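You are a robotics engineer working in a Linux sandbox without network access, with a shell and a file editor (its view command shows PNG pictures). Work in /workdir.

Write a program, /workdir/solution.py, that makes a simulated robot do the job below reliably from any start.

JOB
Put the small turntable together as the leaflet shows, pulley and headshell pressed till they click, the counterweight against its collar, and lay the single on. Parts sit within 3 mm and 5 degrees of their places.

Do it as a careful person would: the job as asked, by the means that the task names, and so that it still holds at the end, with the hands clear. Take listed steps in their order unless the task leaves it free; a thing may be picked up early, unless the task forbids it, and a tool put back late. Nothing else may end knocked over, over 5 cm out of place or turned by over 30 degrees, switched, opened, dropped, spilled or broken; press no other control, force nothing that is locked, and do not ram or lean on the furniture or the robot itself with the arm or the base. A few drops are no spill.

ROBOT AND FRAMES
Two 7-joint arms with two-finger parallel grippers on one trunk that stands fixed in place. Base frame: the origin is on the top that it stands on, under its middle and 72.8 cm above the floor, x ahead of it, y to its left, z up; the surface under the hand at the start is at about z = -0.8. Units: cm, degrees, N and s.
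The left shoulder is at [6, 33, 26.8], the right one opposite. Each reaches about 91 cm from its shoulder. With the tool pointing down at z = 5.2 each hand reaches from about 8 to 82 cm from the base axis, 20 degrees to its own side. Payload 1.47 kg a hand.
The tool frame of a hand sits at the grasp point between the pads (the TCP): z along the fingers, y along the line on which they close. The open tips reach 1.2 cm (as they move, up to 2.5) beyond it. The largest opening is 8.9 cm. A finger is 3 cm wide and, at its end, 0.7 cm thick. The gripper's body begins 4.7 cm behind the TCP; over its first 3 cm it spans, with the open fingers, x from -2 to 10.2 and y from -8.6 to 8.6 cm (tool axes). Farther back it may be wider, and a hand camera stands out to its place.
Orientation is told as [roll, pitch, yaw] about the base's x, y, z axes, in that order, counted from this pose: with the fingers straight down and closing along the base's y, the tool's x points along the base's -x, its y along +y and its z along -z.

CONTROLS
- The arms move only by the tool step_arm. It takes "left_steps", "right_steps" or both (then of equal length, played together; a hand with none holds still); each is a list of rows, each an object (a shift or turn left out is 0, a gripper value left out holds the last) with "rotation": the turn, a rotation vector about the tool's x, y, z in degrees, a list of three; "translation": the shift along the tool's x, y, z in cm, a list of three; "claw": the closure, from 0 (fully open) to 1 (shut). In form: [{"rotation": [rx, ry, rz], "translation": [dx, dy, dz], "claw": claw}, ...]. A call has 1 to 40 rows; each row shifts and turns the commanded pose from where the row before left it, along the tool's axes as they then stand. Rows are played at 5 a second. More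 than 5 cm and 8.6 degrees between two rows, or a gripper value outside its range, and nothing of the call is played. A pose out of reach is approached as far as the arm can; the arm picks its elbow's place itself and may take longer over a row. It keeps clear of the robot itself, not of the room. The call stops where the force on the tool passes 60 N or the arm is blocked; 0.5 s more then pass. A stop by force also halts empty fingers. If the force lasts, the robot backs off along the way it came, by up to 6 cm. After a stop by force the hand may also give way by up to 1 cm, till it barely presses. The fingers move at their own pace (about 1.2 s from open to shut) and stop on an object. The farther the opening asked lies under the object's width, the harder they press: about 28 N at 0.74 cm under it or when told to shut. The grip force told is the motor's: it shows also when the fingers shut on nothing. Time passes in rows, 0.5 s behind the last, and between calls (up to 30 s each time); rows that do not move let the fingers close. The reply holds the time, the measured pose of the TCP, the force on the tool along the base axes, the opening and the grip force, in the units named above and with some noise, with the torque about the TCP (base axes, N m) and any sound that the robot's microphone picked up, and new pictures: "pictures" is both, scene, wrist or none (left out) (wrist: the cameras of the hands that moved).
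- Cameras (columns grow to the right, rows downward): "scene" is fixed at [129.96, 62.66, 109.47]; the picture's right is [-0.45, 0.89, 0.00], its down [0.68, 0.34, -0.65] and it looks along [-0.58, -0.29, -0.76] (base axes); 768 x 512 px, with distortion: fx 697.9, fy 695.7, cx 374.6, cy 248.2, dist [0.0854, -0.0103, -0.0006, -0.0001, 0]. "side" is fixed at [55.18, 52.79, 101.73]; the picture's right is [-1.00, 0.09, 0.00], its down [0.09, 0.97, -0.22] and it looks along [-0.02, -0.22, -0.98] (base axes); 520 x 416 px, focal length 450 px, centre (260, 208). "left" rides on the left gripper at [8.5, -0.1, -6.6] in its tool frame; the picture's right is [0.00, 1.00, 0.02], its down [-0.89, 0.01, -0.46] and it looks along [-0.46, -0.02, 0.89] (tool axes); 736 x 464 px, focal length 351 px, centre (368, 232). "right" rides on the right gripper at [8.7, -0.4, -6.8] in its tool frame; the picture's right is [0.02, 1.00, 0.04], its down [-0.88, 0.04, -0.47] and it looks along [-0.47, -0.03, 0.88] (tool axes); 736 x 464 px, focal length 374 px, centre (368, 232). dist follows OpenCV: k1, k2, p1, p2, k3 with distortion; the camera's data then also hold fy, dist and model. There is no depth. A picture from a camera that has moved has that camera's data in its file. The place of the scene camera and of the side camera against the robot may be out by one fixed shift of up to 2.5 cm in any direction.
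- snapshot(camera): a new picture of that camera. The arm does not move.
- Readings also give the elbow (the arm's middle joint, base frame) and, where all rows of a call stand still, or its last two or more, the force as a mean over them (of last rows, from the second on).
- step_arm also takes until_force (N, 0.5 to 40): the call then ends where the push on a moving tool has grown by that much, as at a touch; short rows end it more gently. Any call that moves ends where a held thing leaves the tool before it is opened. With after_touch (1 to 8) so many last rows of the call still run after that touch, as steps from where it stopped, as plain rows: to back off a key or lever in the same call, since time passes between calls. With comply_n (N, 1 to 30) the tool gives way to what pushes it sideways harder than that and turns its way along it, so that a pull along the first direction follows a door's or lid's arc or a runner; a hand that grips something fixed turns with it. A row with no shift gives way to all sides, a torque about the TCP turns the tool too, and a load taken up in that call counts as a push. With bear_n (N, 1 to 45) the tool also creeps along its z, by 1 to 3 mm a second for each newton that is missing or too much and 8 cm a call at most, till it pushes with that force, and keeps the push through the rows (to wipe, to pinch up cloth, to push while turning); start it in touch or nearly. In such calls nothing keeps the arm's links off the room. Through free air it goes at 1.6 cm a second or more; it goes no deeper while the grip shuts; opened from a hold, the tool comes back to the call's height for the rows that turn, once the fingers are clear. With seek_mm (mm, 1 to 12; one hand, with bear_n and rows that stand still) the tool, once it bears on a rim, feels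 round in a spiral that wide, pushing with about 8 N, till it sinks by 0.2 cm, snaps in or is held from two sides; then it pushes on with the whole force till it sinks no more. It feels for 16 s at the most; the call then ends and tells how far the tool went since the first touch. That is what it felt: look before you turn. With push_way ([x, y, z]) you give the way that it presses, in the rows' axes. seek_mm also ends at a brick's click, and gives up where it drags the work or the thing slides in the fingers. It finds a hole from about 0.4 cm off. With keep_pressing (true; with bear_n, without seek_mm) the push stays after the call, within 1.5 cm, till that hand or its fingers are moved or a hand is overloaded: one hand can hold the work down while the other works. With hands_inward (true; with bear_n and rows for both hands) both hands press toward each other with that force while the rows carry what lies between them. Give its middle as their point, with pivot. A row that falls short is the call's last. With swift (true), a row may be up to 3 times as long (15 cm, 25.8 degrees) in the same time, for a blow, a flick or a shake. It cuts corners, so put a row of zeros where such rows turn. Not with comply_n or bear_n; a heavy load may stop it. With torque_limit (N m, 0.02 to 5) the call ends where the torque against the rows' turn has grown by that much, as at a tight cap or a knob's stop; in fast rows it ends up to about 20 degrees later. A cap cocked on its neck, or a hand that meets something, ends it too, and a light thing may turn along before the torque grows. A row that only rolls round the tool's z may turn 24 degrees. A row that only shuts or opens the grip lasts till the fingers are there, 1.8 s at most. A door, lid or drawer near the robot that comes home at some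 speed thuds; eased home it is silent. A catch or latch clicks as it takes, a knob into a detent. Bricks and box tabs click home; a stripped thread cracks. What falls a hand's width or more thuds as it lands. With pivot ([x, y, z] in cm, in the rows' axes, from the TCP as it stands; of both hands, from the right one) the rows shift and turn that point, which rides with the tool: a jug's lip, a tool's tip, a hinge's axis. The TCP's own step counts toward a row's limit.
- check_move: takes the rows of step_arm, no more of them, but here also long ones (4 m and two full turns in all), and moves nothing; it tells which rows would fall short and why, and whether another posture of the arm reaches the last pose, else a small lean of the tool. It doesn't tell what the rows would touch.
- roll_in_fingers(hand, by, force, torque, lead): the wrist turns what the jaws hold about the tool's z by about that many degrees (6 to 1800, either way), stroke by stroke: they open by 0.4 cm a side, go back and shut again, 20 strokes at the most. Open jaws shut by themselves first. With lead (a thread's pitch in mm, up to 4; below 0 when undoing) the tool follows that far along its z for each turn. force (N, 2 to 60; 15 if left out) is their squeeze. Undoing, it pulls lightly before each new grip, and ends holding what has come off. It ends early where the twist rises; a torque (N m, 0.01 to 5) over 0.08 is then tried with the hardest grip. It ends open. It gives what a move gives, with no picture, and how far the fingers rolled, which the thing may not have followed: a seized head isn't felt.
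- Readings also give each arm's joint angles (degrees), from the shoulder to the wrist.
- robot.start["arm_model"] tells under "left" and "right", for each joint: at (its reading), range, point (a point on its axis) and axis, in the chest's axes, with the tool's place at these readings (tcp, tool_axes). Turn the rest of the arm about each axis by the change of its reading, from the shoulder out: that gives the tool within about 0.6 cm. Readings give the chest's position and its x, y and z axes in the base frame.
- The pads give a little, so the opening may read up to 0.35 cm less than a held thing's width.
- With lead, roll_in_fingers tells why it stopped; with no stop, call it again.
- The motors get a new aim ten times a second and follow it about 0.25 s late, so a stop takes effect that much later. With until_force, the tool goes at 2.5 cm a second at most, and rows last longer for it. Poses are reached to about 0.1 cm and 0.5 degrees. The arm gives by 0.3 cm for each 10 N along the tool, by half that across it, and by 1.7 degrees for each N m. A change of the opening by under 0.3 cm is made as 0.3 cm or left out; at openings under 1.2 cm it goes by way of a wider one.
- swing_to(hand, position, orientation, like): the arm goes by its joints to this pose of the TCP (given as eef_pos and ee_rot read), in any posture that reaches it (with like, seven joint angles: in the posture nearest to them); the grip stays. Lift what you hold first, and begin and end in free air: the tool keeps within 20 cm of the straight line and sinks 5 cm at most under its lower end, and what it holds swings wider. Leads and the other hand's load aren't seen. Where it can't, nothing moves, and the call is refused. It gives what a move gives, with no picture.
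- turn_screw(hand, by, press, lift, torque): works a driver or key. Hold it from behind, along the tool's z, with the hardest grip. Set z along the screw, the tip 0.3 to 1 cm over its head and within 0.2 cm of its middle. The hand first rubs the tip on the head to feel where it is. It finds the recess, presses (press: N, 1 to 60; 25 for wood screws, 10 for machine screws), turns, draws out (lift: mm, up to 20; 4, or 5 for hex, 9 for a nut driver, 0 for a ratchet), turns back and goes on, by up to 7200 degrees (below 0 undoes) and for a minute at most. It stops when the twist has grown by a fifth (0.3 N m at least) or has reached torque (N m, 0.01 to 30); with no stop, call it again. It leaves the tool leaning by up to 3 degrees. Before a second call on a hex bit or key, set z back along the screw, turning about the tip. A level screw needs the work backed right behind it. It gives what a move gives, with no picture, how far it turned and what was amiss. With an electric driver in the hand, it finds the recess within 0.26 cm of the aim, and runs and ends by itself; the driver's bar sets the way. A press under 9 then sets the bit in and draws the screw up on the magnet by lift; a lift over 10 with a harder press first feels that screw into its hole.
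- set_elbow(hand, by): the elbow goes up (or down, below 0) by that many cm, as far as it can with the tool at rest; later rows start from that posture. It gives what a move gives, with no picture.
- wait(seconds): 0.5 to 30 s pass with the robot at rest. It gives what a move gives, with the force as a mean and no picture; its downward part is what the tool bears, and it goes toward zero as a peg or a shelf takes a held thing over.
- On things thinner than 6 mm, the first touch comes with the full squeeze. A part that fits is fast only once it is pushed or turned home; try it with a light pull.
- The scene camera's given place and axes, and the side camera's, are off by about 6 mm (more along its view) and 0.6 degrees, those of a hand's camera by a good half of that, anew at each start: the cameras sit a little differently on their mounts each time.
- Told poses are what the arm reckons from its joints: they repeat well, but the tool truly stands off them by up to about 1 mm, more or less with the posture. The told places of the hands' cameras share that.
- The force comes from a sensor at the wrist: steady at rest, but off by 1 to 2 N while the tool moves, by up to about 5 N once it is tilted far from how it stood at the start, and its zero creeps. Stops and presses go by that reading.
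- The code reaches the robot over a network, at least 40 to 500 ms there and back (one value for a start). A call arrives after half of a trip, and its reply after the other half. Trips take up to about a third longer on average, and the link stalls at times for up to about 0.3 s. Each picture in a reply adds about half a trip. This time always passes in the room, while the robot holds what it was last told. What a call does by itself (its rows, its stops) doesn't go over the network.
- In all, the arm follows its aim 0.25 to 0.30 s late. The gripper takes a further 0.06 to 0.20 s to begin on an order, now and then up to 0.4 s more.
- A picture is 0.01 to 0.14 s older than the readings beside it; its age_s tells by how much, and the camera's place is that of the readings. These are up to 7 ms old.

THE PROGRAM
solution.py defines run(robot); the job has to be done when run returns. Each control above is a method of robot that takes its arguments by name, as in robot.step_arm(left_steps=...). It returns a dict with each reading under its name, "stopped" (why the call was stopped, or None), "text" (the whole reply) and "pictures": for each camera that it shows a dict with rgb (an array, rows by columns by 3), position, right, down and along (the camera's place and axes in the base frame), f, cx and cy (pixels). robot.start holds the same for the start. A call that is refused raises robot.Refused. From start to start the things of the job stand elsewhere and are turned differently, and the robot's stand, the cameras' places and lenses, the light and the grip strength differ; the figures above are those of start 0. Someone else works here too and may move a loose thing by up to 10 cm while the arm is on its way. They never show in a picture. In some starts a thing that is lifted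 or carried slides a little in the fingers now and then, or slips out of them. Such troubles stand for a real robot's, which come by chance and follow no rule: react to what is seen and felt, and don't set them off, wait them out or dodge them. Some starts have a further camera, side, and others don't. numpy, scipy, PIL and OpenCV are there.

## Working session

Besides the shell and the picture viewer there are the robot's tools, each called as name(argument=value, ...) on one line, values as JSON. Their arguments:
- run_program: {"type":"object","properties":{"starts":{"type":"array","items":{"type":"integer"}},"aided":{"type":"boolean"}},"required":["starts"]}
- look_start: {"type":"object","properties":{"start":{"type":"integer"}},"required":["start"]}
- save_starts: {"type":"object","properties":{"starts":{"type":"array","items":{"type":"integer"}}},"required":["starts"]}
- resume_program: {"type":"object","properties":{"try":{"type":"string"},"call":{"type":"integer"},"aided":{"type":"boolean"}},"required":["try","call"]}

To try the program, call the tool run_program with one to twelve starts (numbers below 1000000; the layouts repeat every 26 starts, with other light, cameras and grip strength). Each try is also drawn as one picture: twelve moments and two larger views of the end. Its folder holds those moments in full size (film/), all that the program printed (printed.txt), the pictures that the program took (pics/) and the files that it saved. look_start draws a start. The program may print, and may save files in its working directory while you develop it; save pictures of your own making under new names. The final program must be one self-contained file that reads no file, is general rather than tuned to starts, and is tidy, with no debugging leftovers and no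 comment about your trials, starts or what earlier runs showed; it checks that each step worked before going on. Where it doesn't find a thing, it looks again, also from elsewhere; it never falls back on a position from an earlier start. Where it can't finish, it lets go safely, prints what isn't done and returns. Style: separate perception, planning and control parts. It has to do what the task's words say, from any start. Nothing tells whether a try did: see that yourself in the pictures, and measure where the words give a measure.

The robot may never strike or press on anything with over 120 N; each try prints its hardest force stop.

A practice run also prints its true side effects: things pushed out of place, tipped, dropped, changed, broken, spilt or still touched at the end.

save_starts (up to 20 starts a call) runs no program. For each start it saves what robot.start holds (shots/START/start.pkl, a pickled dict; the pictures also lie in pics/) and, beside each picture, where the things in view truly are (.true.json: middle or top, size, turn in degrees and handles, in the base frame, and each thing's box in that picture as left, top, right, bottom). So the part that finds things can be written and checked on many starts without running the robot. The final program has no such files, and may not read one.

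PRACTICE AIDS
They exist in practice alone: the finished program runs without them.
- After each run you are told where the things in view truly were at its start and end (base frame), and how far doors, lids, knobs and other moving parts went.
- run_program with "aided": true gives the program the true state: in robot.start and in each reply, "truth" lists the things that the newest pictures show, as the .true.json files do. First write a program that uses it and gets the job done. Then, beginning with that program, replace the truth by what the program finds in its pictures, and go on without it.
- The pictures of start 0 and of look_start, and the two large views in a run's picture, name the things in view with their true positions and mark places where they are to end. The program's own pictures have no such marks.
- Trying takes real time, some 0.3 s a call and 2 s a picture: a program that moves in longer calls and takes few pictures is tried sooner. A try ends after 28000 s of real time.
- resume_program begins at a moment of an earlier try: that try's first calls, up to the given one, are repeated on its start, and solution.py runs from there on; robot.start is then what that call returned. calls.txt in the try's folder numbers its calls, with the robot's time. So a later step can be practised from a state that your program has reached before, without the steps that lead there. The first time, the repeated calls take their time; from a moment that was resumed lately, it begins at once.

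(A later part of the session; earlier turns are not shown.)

View /workdir/pics/m0.png

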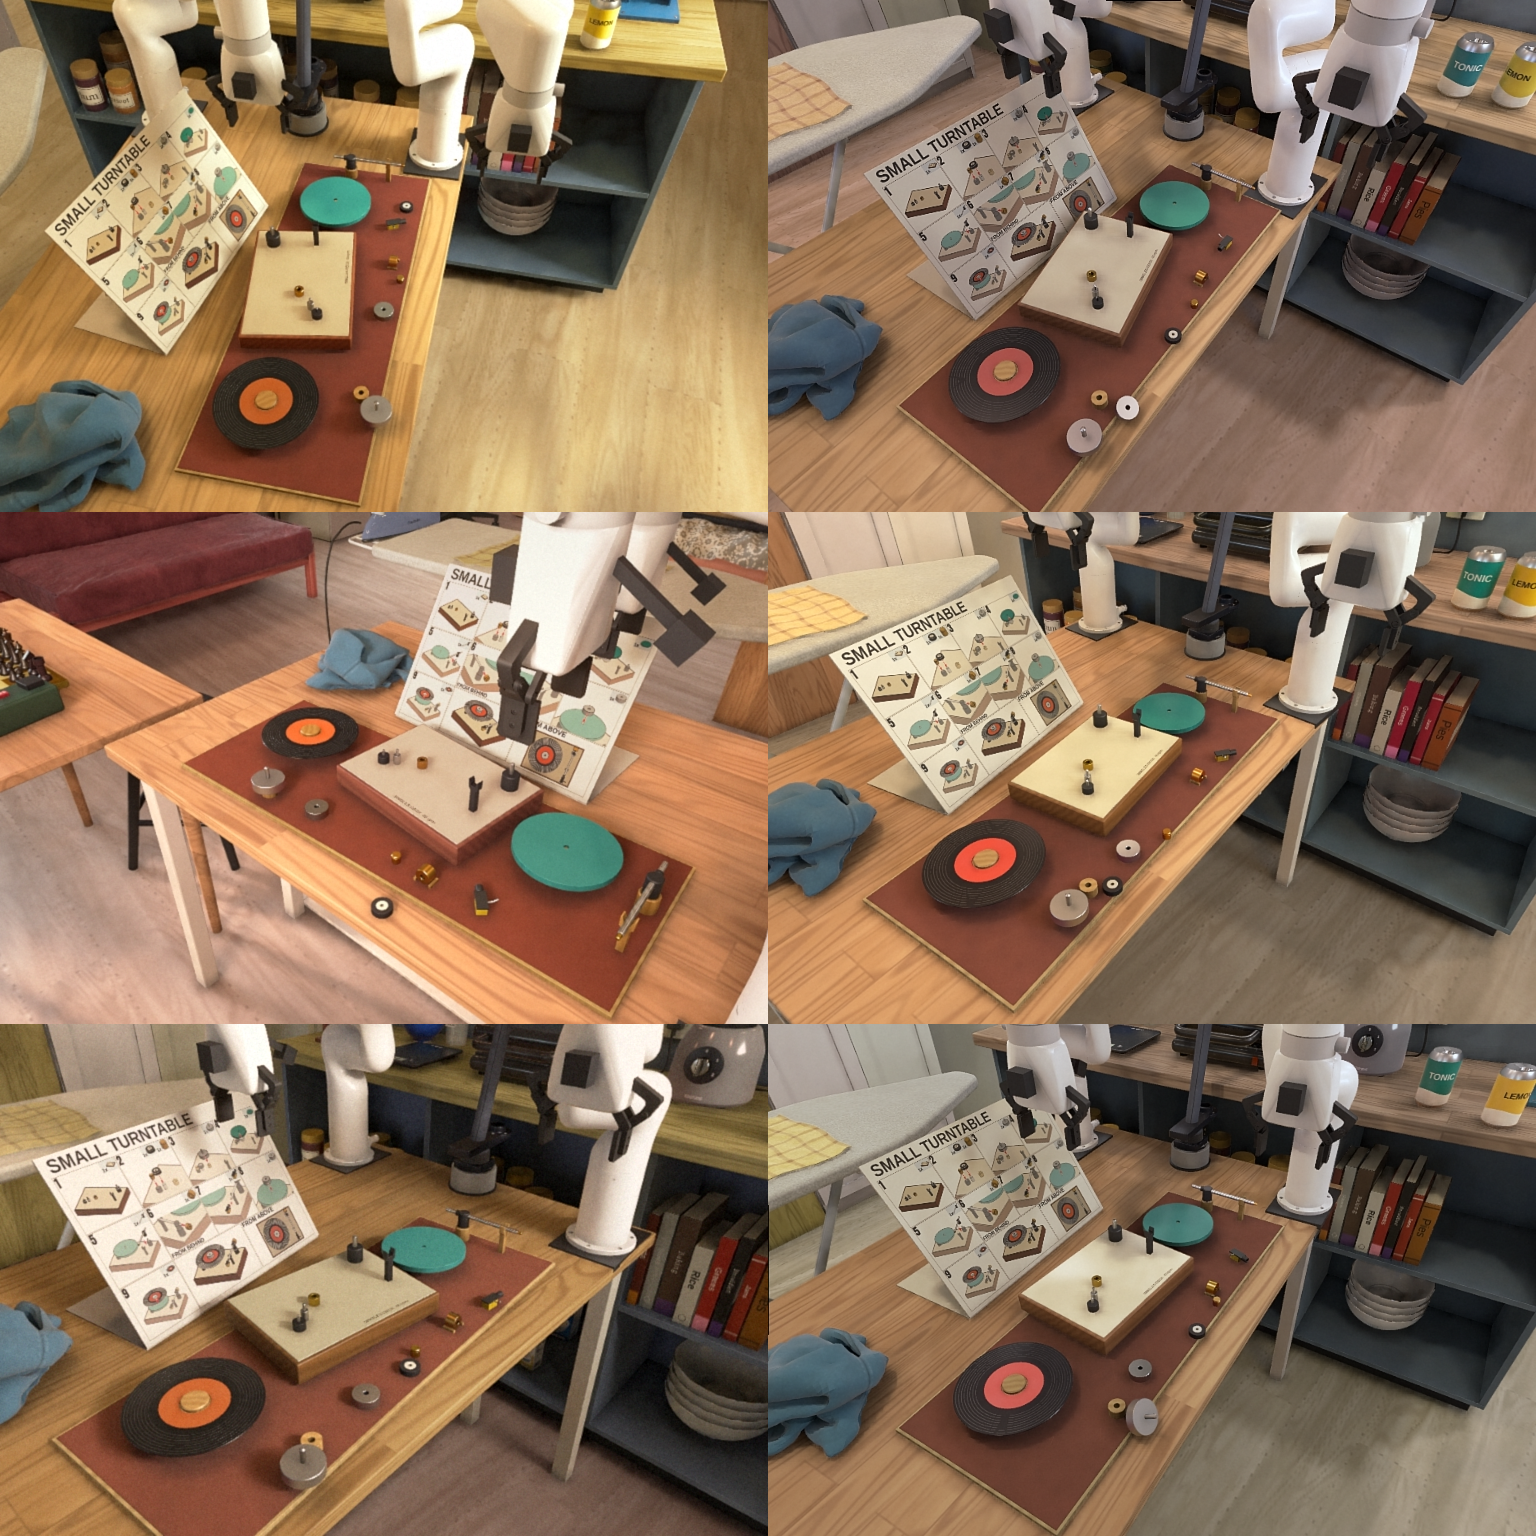

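View /workdir/pics/m1.png

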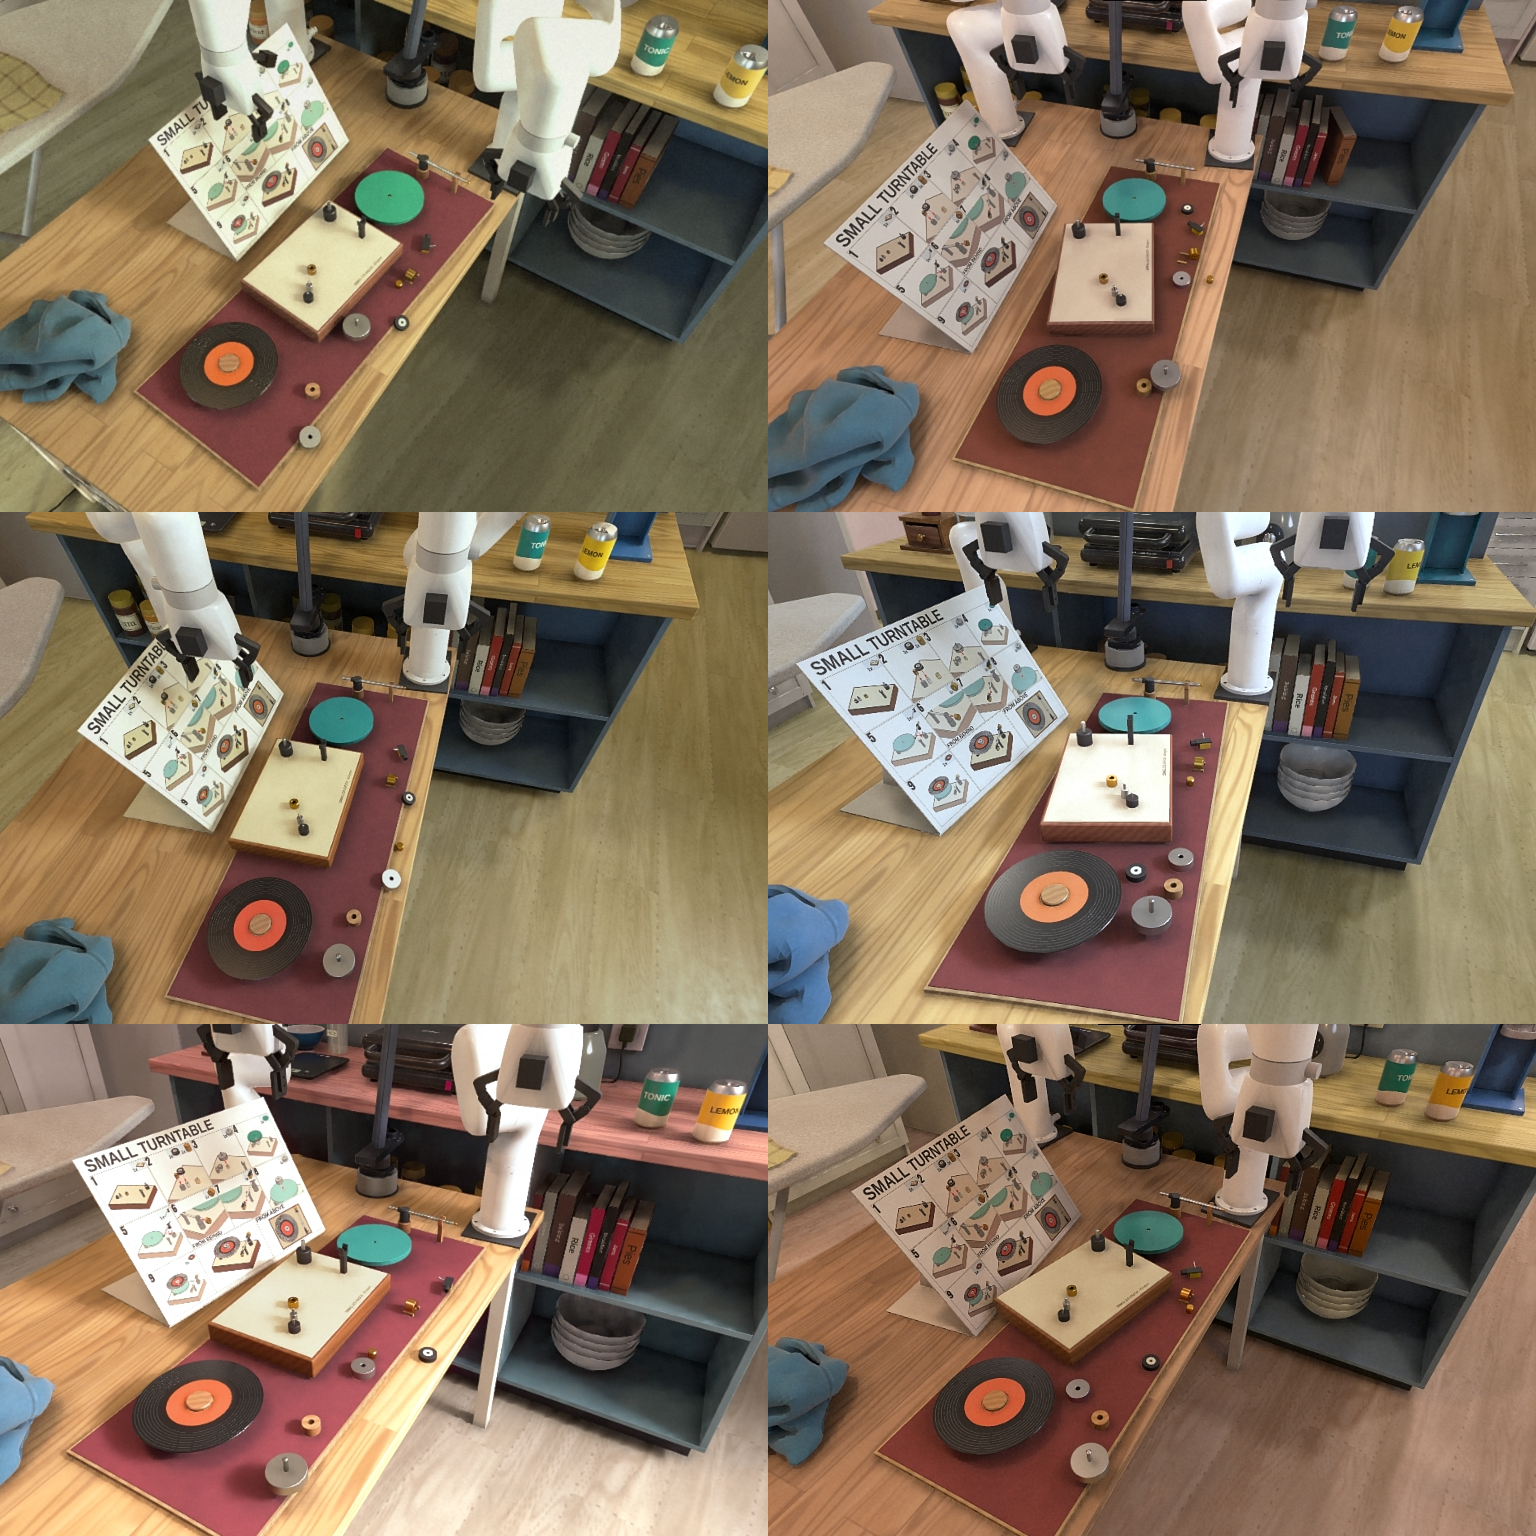

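```bash
mkdir -p /workdir/dev && cd /workdir && cat > dev/base0.py <<'E'
import numpy as np, pickle, cv2
from scipy.spatial.transform import Rotation as Rot
R0=np.diag([-1.,1,-1])
def rpy(r,p,y): return Rot.from_euler('xyz',[r,p,y],degrees=True).as_matrix()@R0
def to_rpy(R): return Rot.from_matrix(R@R0).as_euler('xyz',degrees=True)
class Arm:
    def __init__(s,robot,hand):
        s.r=robot;s.h=hand;s.upd(robot.start)
    def upd(s,o):
        s.o=o;s.p=np.array(o[s.h+'_eef_pos']);s.R=rpy(*o[s.h+'_ee_rot']);return o
    def rows(s,p,R,step=4.,ang=7.,claw=None):
        p=np.array(p,float);rv=Rot.from_matrix(s.R.T@R).as_rotvec()
        n=int(max(1,np.ceil(np.linalg.norm(p-s.p)/step),np.ceil(np.degrees(np.linalg.norm(rv))/ang)))
        rows=[];Rc=s.R
        for i in range(n):
            row={'translation':(Rc.T@(p-s.p)/n).tolist(),'rotation':np.degrees(rv/n).tolist()}
            if claw is not None: row['claw']=claw
            rows.append(row);Rc=Rc@Rot.from_rotvec(rv/n).as_matrix()
        return rows
    def go(s,p,R=None,step=4.,ang=7.,claw=None,**kw):
        R=s.R if R is None else R
        rows=s.rows(p,R,step,ang,claw)
        for i in range(0,len(rows),40):
            o=s.upd(s.r.step_arm(**{s.h+'_steps':rows[i:i+40]},**kw))
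            if o['stopped']: print('STOP',o['stopped']);break
        print('go',np.round(p,2),'->',s.p,o[s.h+'_ee_rot'],o[s.h+'_joint angles'],o[s.h+'_contact_force'])
        return o
    def snap(s,name=None):
        o=s.r.snapshot(camera=s.h);return o
    def look(s,target,dist,R):
        cam=np.array([8.5,-0.1,-6.6]);al=np.array([-0.46,0,0.89])
        al=np.array([-0.35,0,0.937])
        s.go(np.array(target)-R@(cam+al*dist),R);return s.snap()
E
cat > dev/e1.py <<'E'
def run(robot):
    T={t['name']:t for t in robot.start['truth']}
    print(robot.start['truth'])
    L=Arm(robot,'left');Rr=Arm(robot,'right')
    Rr.go(Rr.p+[0,0,14]);Rr.go([30,-35,42])
    lf=np.array(T['leaflet']['centre'])
    L.go([50,30,35])
    Rl=Rot.from_euler('z',-90+T['leaflet']['yaw']-180,degrees=True).as_matrix()@rpy(0,-40,0)
    o=L.look(lf+[0,3,0],33,Rl)
    print(o['text'],o.keys())
    for dx in (12,0,-12):
        L.look(lf+[dx,0,6]+np.array([0,-0.15*dx,0]),17,Rl)
    for dx in (-12,0,12):
        L.look(lf+[dx,4,-2]+np.array([0,-0.15*dx,0]),19,Rot.from_euler('z',-90+T['leaflet']['yaw']-180,degrees=True).as_matrix()@rpy(0,-25,0))
    L.go([45,25,25],rpy(0,0,0))
    for n in ['turntable plinth','platter hub','vinyl single','centre adaptor','counterweight','headshell','idler wheel','teal platter','tone arm']:
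        c=np.array(T[n]['centre'])
        L.go([c[0],c[1],18])
        L.look(c,{'turntable plinth':20,'vinyl single':18,'teal platter':18}.get(n,15),rpy(0,0,0))
        L.go([c[0],c[1],18])
    print(L.o['text'])
E
cat dev/base0.py dev/e1.py > solution.py
```

```text
(no output)
```

run_program(starts=[1], aided=true)

```text
start 1: the program ran to its end; ended at 60 s after 54 calls; force stops 0; side effects: none; picture: runs/003_start1/film.png
truly, at the start (base frame, cm): turntable plinth middle [54.4, 13.3, 5.2], turned -170.0 degrees; idler wheel middle [26.5, 29.2, 0.8], turned 129.0 degrees; platter hub middle [78.4, 32.4, 2.9], turned 0.0 degrees; teal platter middle [30.1, 14.4, 3.0], turned 53.0 degrees; tone arm middle [18.1, 19.2, 4.4], turned 180.0 degrees; counterweight middle [43.5, 29.3, 1.5], turned 180.0 degrees; centre adaptor middle [56.2, 29.6, 1.0], turned 62.0 degrees; vinyl single middle [80.1, 14.1, 2.9], turned 169.0 degrees; motor pulley middle [47.6, 31.4, 1.0], turned -2.0 degrees; headshell middle [33.1, 28.2, 1.4], turned 24.0 degrees; leaflet middle [50.4, -13.3, 12.7], turned 171.0 degrees; red work board middle [54.3, 18.0, 2.7], turned 180.0 degrees
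truly, at the end (base frame, cm): turntable plinth middle [54.4, 13.3, 5.2], turned -170.0 degrees; idler wheel middle [26.5, 29.2, 0.8], turned 129.0 degrees; platter hub middle [78.4, 32.4, 2.9], turned 0.0 degrees; teal platter middle [30.1, 14.4, 3.0], turned 53.0 degrees; tone arm middle [18.1, 19.2, 4.4], turned 180.0 degrees; counterweight middle [43.5, 29.3, 1.5], turned 180.0 degrees; centre adaptor middle [56.2, 29.6, 1.0], turned 62.0 degrees; vinyl single middle [80.1, 14.1, 2.9], turned 169.0 degrees; motor pulley middle [47.6, 31.4, 1.0], turned -2.0 degrees; headshell middle [33.1, 28.2, 1.4], turned 24.0 degrees; red work board middle [54.3, 18.0, 2.7], turned 180.0 degrees; leaflet middle [50.4, -13.3, 12.7], turned 171.0 degrees
5 29.3 18. ] -> [43.5  29.31 18.03] [0.3, 0.1, -0.2] [-82.0, -64.5, 69.0, 134.8, 57.4, 85.7, 139.5] [-0.1, 0.1, -0.1]
go [33.1 28.2 18. ] -> [33.08 28.21 18.02] [0.3, 0.0, -0.2] [-54.6, -66.3, 53.6, 153.3, 47.6, 83.2, 146.6] [0.0, 0.3, 0.5]
go [36.35 28.3   8.86] -> [36.27 28.26  8.86] [-0.2, 0.4, 0.3] [-63.9, -57.3, 74.9, 154.7, 62.0, 67.2, 143.1] [-0.2, 0.2, 0.2]
go [33.1 28.2 18. ] -> [33.11 28.23 18.05] [-0.1, -0.1, 0.3] [-54.5, -65.8, 53.2, 153.4, 47.5, 83.0, 147.0] [0.3, 0.0, 0.3]
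go [26.5 29.2 18. ] -> [26.58 29.17 18.01] [-0.2, 0.0, 0.3] [-32.8, -69.2, 36.5, 164.4, 34.3, 82.1, 156.8] [0.3, 0.2, -0.1]
go [29.75 29.3   8.26] -> [29.63 29.37  8.21] [0.0, 0.5, -0.3] [-37.3, -48.6, 55.9, 169.3, 48.9, 55.5, 153.4] [-0.3, -0.4, -0.1]
go [26.5 29.2 18. ] -> [26.48 29.17 18.09] [-0.1, 0.0, -0.3] [-30.9, -68.4, 35.3, 164.6, 33.0, 81.2, 157.7] [0.5, -0.4, 0.5]
go [30.1 14.4 18. ] -> [30.07 14.32 17.83] [0.1, 0.3, -0.3] [-35.1, -65.8, 59.3, 148.0, 51.9, 84.5, 171.9] [-0.2, 0.3, 0.3]
go [32.3  14.5  13.27] -> [32.36 14.61 13.19] [0.0, 0.1, 0.2] [-40.3, -62.0, 68.9, 149.4, 58.1, 76.1, 169.2] [0.0, -0.1, 0.3]
go [30.1 14.4 18. ] -> [30.12 14.36 18.03] [-0.1, -0.1, 0.2] [-34.8, -66.0, 58.8, 148.2, 51.8, 84.4, 172.3] [-0.3, 0.0, 0.4]
go [18.1 19.2 18. ] -> [20.77 18.11 18.05] [-0.1, -0.1, 0.2] [-23.8, -91.5, 47.9, 161.0, 50.0, 104.1, 170.8] [-0.1, -0.3, 0.3]
go [21.35 19.3  11.86] -> [21.24 19.25 12.36] [0.2, 0.3, -0.3] [-19.0, -90.9, 58.6, 168.5, 59.1, 97.2, 170.6] [0.0, 0.3, -0.1]
go [18.1 19.2 18. ] -> [19.93 19.27 14.73] [0.0, 0.1, -0.3] [-17.4, -93.0, 52.0, 167.4, 53.1, 100.9, 172.4] [-0.2, 0.1, 0.0]
clock: 59.7
left_eef_pos: [19.93, 19.27, 14.73]
left_ee_rot: [0.0, 0.1, -0.3]
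left_contact_force: [-0.2, 0.1, 0.0]
left_moment: [-0.02, -0.05, 0.0]
left_width: 8.89
left_grip_force: 0.0
left_joint angles: [-17.4, -93.0, 52.0, 167.4, 53.1, 100.9, 172.4]
left_elbow: [-20.78, 20.3, 28.49]
left hand out of reach, approached as far as the arm can: row 1 (row 1: the arm would meet the robot's body; short by 0.5 cm and 0.0 degrees)
right_eef_pos: [29.92, -34.98, 42.07]
right_ee_rot: [0.0, 0.0, 0.0]
right_contact_force: [-0.3, 0.1, 0.1]
right_moment: [0.01, -0.03, 0.0]
right_width: 8.89
right_grip_force: 0.2
right_joint angles: [34.6, -46.4, -19.4, 119.2, -14.4, 105.1, -162.9]
right_elbow: [-7.69, -44.48, 50.59]
left joints allow a turn about the tool's z of: [0.0, -10.0]
chest position: [-0.01, 0.01, 26.79]
chest axes: [[1.0, 0.0, 0.0], [0.0, 1.0, 0.0], [0.0, 0.0, 1.0]]
```

```bash
cd /workdir; ls runs/003_start1 runs/003_start1/pics; head -c 7000 runs/003_start1/printed.txt; head -20 runs/003_start1/calls.txt | cut -c1-200
```

```text
runs/003_start1:
calls.txt
film
film.png
pics
printed.txt
solution.py

runs/003_start1/pics:
000_left.json
000_left.png
000_right.json
000_right.png
000_scene.json
000_scene.png
000_side.json
000_side.png
006_left.json
006_left.png
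009_left.json
009_left.png
011_left.json
011_left.png
013_left.json
013_left.png
016_left.json
016_left.png
018_left.json
018_left.png
020_left.json
020_left.png
025_left.json
025_left.png
030_left.json
030_left.png
034_left.json
034_left.png
039_left.json
039_left.png
044_left.json
044_left.png
048_left.json
048_left.png
053_left.json
053_left.png
058_left.json
058_left.png
062_left.json
062_left.png
[{'name': 'turntable plinth', 'centre': [54.4, 13.3, 5.2], 'size': [27.0, 20.0, 9.8], 'yaw': -170.0, 'tilt': 0, 'foot_top_z': [0.3, 10.1]}, {'name': 'idler wheel', 'centre': [26.5, 29.2, 0.8], 'size': [3.0, 3.0, 1.0], 'yaw': 129.0, 'tilt': 0, 'foot_top_z': [0.3, 1.3]}, {'name': 'platter hub', 'centre': [78.4, 32.4, 2.9], 'size': [5.2, 5.2, 5.2], 'yaw': 0.0, 'tilt': 0, 'foot_top_z': [0.3, 5.5]}, {'name': 'teal platter', 'centre': [30.1, 14.4, 3.0], 'size': [15.0, 15.0, 1.0], 'yaw': 53.0, 'tilt': 0, 'foot_top_z': [2.5, 3.5]}, {'name': 'tone arm', 'centre': [18.1, 19.2, 4.4], 'size': [2.2, 3.0, 16.0], 'yaw': 180.0, 'tilt': 90, 'foot_top_z': [2.9, 5.9]}, {'name': 'counterweight', 'centre': [43.5, 29.3, 1.5], 'size': [2.4, 2.4, 1.6], 'yaw': 180.0, 'tilt': 90, 'foot_top_z': [0.2, 2.8]}, {'name': 'centre adaptor', 'centre': [56.2, 29.6, 1.0], 'size': [3.7, 3.7, 1.4], 'yaw': 62.0, 'tilt': 0, 'foot_top_z': [0.3, 1.7]}, {'name': 'vinyl single', 'centre': [80.1, 14.1, 2.9], 'size': [17.5, 17.5, 0.2], 'yaw': 169.0, 'tilt': 0, 'foot_top_z': [2.8, 3.0]}, {'name': 'motor pulley', 'centre': [47.6, 31.4, 1.0], 'size': [1.4, 1.4, 1.4], 'yaw': -2.0, 'tilt': 0, 'foot_top_z': [0.3, 1.7]}, {'name': 'headshell', 'centre': [33.1, 28.2, 1.4], 'size': [3.0, 2.2, 4.2], 'yaw': 24.0, 'tilt': 90, 'foot_top_z': [0.3, 2.5]}, {'name': 'leaflet', 'centre': [50.4, -13.3, 12.7], 'size': [42.0, 19.3, 26.5], 'yaw':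 171.0, 'tilt': 0, 'foot_top_z': [-0.6, 25.9]}, {'name': 'red work board', 'centre': [54.3, 18.0, 2.7], 'size': [78.0, 30.0, 6.5], 'yaw': 180.0, 'tilt': 0, 'foot_top_z': [-0.6, 5.9]}]
go [38.99  3.24 42.4 ] -> [38.99  3.22 42.39] [0.1, 0.0, 0.1] [39.8, 6.0, 8.7, 77.4, -0.9, 96.6, -131.7] [-0.1, -0.1, -0.4]
go [ 30 -35  42] -> [ 29.91 -35.03  42.08] [0.2, 0.0, 0.1] [34.6, -46.4, -19.6, 119.2, -14.4, 105.0, -163.0] [0.4, 0.4, -0.2]
go [50 30 35] -> [50.   30.01 34.93] [-0.1, 0.2, 0.1] [-55.5, -12.6, 52.7, 104.6, 10.1, 83.4, 175.4] [0.0, -0.2, 0.3]
go [53.31  7.43 29.37] -> [53.35  7.36 29.38] [0.3, -40.1, -99.5] [-30.6, 9.9, 47.5, 106.2, 35.9, 66.2, 82.1] [0.0, 0.3, -0.1]
taken dict_keys(['stopped', 'text', 'taken', 'truth', 'pictures'])
go [ 63.13 -11.12  27.49] -> [ 63.22 -10.88  27.52] [0.0, -39.9, -98.6] [5.4, 46.8, 39.7, 61.6, 9.8, 62.7, 108.9] [-0.7, 0.0, 0.2]
go [51.13 -9.32 27.49] -> [51.14 -9.41 27.38] [-0.1, -39.8, -99.1] [-10.4, 22.9, 50.8, 100.2, 23.9, 48.4, 102.7] [0.0, 0.1, 0.0]
go [39.13 -7.52 27.49] -> [39.15 -7.51 27.57] [0.1, -39.8, -99.0] [-19.6, -7.9, 56.7, 123.0, 54.3, 53.2, 88.0] [0.3, 0.4, 0.1]
go [38.98 -4.5  21.64] -> [38.94 -4.54 21.55] [-0.1, -25.4, -98.9] [-21.1, -4.0, 61.7, 126.3, 35.1, 47.1, 99.7] [0.0, 0.3, 0.2]
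go [50.98 -6.3  21.64] -> [50.88 -6.37 21.67] [0.0, -24.7, -99.3] [-10.8, 26.0, 52.7, 102.3, 1.7, 49.3, 116.6] [-0.2, 0.0, 0.0]
go [62.98 -8.1  21.64] -> [62.91 -8.04 21.68] [-0.2, -25.3, -98.7] [4.6, 48.9, 42.9, 64.0, -8.6, 65.1, 117.1] [0.0, 0.2, 0.1]
go [45 25 25] -> [45.12 25.06 25.03] [0.0, -0.2, -0.1] [-44.4, -23.3, 49.3, 127.7, 18.8, 68.8, 175.4] [0.4, -0.3, 0.0]
go [54.4 13.3 18. ] -> [54.47 13.35 17.97] [0.1, -0.1, -0.1] [-94.2, -37.1, 102.9, 107.1, 39.1, 68.7, 175.3] [0.0, 0.3, 0.3]
go [55.9  13.4  17.34] -> [55.85 13.39 17.26] [0.0, -0.1, -0.1] [-97.3, -41.7, 103.1, 104.1, 43.3, 70.7, 172.7] [0.2, -0.1, 0.2]
go [54.4 13.3 18. ] -> [54.45 13.36 18.09] [-0.1, -0.3, 0.0] [-92.4, -43.1, 97.8, 106.6, 45.3, 72.4, 171.5] [0.7, 0.4, 0.3]
go [78.4 32.4 18. ] -> [76.48 30.96 17.99] [-0.1, -0.2, 0.0] [-170.8, -71.3, 124.8, 18.6, 51.8, 97.3, 173.9] [0.1, 0.3, 0.3]
go [81.65 32.5  10.36] -> [76.59 31.09 17.67] [-0.1, -0.3, 0.0] [-170.0, -70.9, 125.0, 20.6, 51.4, 96.4, 173.2] [-0.1, 0.1, 0.2]
go [78.4 32.4 18. ] -> [76.59 31.09 17.65] [-0.1, -0.3, 0.0] [-169.9, -70.9, 124.9, 20.7, 51.4, 96.3, 173.1] [0.1, 0.2, 0.2]
go [80.1 14.1 18. ] -> [76.6  30.57 17.55] [-0.1, -0.2, 0.0] [-169.3, -70.9, 124.9, 21.0, 51.4, 96.2, 173.4] [0.0, 0.4, 0.0]
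go [82.3  14.2  13.17] -> [76.63 30.26 17.55] [-0.1, -0.4, 0.0] [-168.9, -70.8, 125.2, 21.4, 51.1, 95.9, 173.6] [0.0, 0.3, 0.2]
go [80.1 14.1 18. ] -> [76.69 29.79 17.51] [-0.1, -0.5, 0.0] [-168.5, -70.7, 125.7, 21.6, 50.6, 95.5, 174.0] [0.3, 0.3, -0.1]
go [56.2 29.6 18. ] -> [56.21 29.71 17.99] [-0.2, -0.5, -0.2] [-106.5, -60.8, 84.1, 109.7, 61.0, 85.1, 143.3] [-0.2, 0.3, 0.3]
go [59.45 29.7   8.46] -> [59.48 29.67  8.43] [-0.1, -0.1, 0.2] [-114.3, -66.4, 96.9, 106.6, 69.1, 77.3, 143.1] [-0.2, 0.1, 0.3]
go [56.2 29.6 18. ] -> [56.13 29.55 18.06] [-0.2, -0.3, 0.2] [-106.3, -60.6, 84.1, 109.5, 60.7, 85.3, 144.0] [0.8, 0.1, 0.2]
go [43.5 29.3 18. ] -> [43.48 29.34 18.03] [-0.2, -0.3, 0.3] [-81.7, -64.4, 68.7, 135.3, 57.8, 85.4, 139.6] [-0.2, -0.2, 0.0]
go [46.75 29.4   8.96] -> [46.75 29.43  8.89] [0.3, 0.4, -0.2] [-90.5, -65.6, 86.1, 133.9, 68.9, 76.1, 137.2] [-0.5, 0.2, -0.1]
go [43.5 29.3 18. ] -> [43.5  29.31 18.03] [0.3, 0.1, -0.2] [-82.0, -64.5, 69.0, 134.8, 57.4, 85.7, 139.5] [-0.1, 0.1, -0.1]
go [33.1 28.2 18. ] -> [33.08 28.21 18.02] [0.3, 0.0, -0.2] [-54.6, -66.3, 53.6, 153.3, 47.6, 83.2, 146.6] [0.0, 0.3, 0.5]
go [36.35 28.3   8.86] -> [36.27 28.26  8.86] [-0.2, 0.4, 0.3] [-63.9, -57.3, 74.9, 154.7, 62.0, 67.2, 143.1] [-0.2, 0.2, 0.2]
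go [33.1 28.2 18. ] -> [33.11 28.23 18.05] [-0.1, -0.1, 0.3] [-54.5, -65.8, 53.2, 153.4, 47.5, 83.0, 147.0] [0.3, 0.0, 0.3]
go [26.5 29.2 18. ] -> [26.58 29.17 18.01] [-0.2, 0.0, 0.3] [-32.8, -69.2, 36.5, 164.4, 34.3, 82.1, 156.8] [0.3, 0.2, -0.1]
go [29.75 29.3   8.26] -> [29.63 29.37  8.21] [0.0, 0.5, -0.3] [-37.3, -48.6, 55.9, 169.3, 48.9, 55.5, 153.4] [-0.3, -0.4, -0.1]
go [26.5 29.2 18. ] -> [26.48 29.17 18.09] [-0.1, 0.0, -0.3] [-30.9, -68.4, 35.3, 164.6, 33.0, 81.2, 157.7] [0.5, -0.4, 0.5]
go [30.1 14.4 18. ] -> [30.07 14.32 17.83] [0.1, 0.3, -0.3] [-35.1, -65.8, 59.3, 148.0, 51.9, 84.5, 171.9] [-0.2, 0.3, 0.3]
go [32.3  14.5  13.27] -> [32.36 14.61 13.19] [0.0, 0.1, 0.2] [-40.3, -62.0, 68.9, 149.4, 58.1, 76.1, 169.2] [0.0, -0.1, 0.3]
go [30.1 14.4 18. ] -> [30.12 14.36 18.03] [-0.1, -0.1, 0.2] [-34.8, -66.0, 58.8, 148.2, 51.8, 84.4, 172.3] [-0.3, 0.0, 0.4]
go [18.1 19.2 18. ] -> [20.77 18.11 18.05] [-0.1, -0.1, 0.2] [-23.8, -91.5, 47.9, 161.0, 50.0, 104.1, 170.8] [-0.1, -0.3, 0.3]
go [21.35 19.3  11.86] -> [21.24 19.25 12.36] [0.2, 0.3, -0.3] [-19.0, -90.9, 58.6, 168.5, 59.1, 97.2, 170.6] [0.0, 0.3, -0.1]
go [18.1 19.2 18. ] -> [19.93 19.27 14.73] [0.0, 0.1, -0.3] [-17.4, -93.0, 52.0, 167.4, 53.1, 100.9, 172.4] [-0.2, 0.1, 0.0]
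clock: 59.7
left_eef_pos: [19.93, 19.27, 14.73]
left_ee_rot: [0.0, 0.1, -0.3]
left_contact_force: [-0.2, 0.1, 0.0]
left_moment: [-0.02, -0.05, 0.0]
left_width: 8.89
left_grip_force: 0.0
left_joint angles: [-17.4, -93.0, 52.0, 167.4, 53.1, 100.9, 172.4]
left_elbow: [-20.78, 20.3, 28.49]
left hand out of reach, approached as far as the arm can: row 1 (row 1: the arm would meet the robot's body; short by 0.5 cm and 0.0 degrees)
right_eef_pos: [29.92, -34.98, 42.07]
right_ee_rot: [0.0, 0.0, 0.0]
right_contact_force: [-0.3, 0.1, 0.1]
right_moment: [0.01, -0.03, 01 1.4 s step_arm
2 4.0 s step_arm
3 5.8 s step_arm
4 9.4 s step_arm
5 9.5 s snapshot
6 12.1 s step_arm
7 12.2 s snapshot
8 14.4 s step_arm
9 14.4 s snapshot
10 15.9 s step_arm
11 16.0 s snapshot
12 17.3 s step_arm
13 17.3 s snapshot
14 19.6 s step_arm
15 19.6 s snapshot
16 21.3 s step_arm
17 21.3 s snapshot
18 25.8 s step_arm
19 27.4 s step_arm
20 28.2 s step_arm
```

View /workdir/runs/003_start1/film.png

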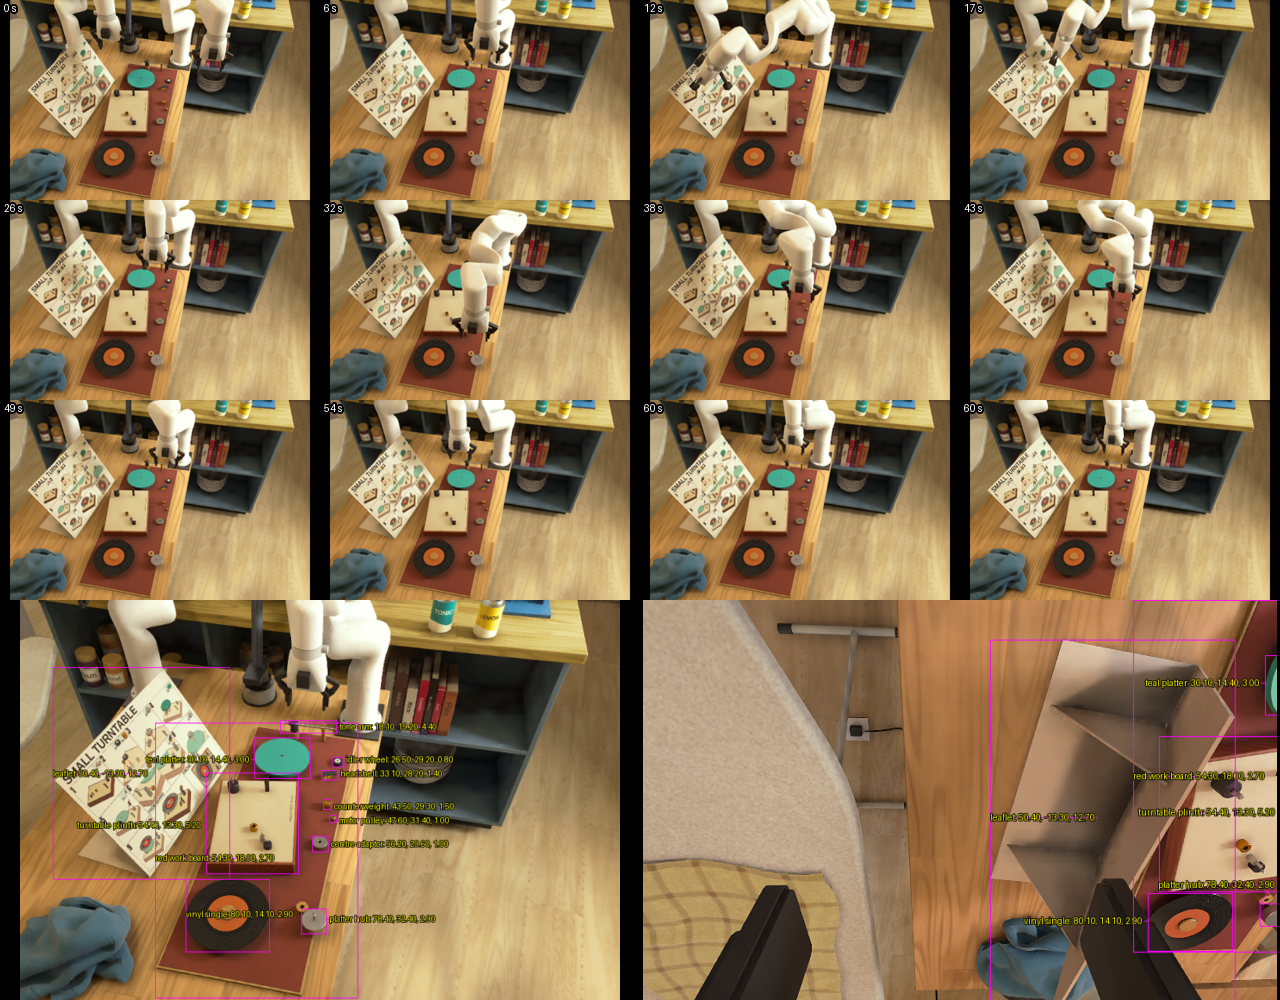

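```bash
cd /workdir && cat > mont.py <<'E'
import sys,cv2,numpy as np
# mont.py out cols scale files...
out,cols,sc=sys.argv[1],int(sys.argv[2]),float(sys.argv[3])
ims=[]
for f in sys.argv[4:]:
    crop=None
    if ':' in f:
        f,c=f.split(':');crop=list(map(int,c.split(',')))
    im=cv2.imread(f)
    if crop: im=im[crop[1]:crop[3],crop[0]:crop[2]]
    im=cv2.resize(im,None,fx=sc,fy=sc,interpolation=cv2.INTER_CUBIC if sc>1 else cv2.INTER_AREA)
    cv2.putText(im,'/'.join(f.split('/')[-3::2])[:-4],(3,14),0,0.45,(0,255,255),1)
    ims.append(im)
h=max(i.shape[0] for i in ims);w=max(i.shape[1] for i in ims)
ims=[cv2.copyMakeBorder(i,0,h-i.shape[0],0,w-i.shape[1],0) for i in ims]
while len(ims)%cols: ims.append(np.zeros_like(ims[0]))
cv2.imwrite(out,np.vstack([np.hstack(ims[i:i+cols]) for i in range(0,len(ims),cols)]))
E
P=runs/003_start1/pics; python3 mont.py pics/a.png 1 2 $P/006_left.png;  python3 mont.py pics/b.png 1 1.7 $P/009_left.png $P/011_left.png;python3 mont.py pics/c.png 1 1.7 $P/013_left.png $P/016_left.png;python3 mont.py pics/d.png 1 1.7 $P/018_left.png $P/020_left.png
```

```text
(no output)
```

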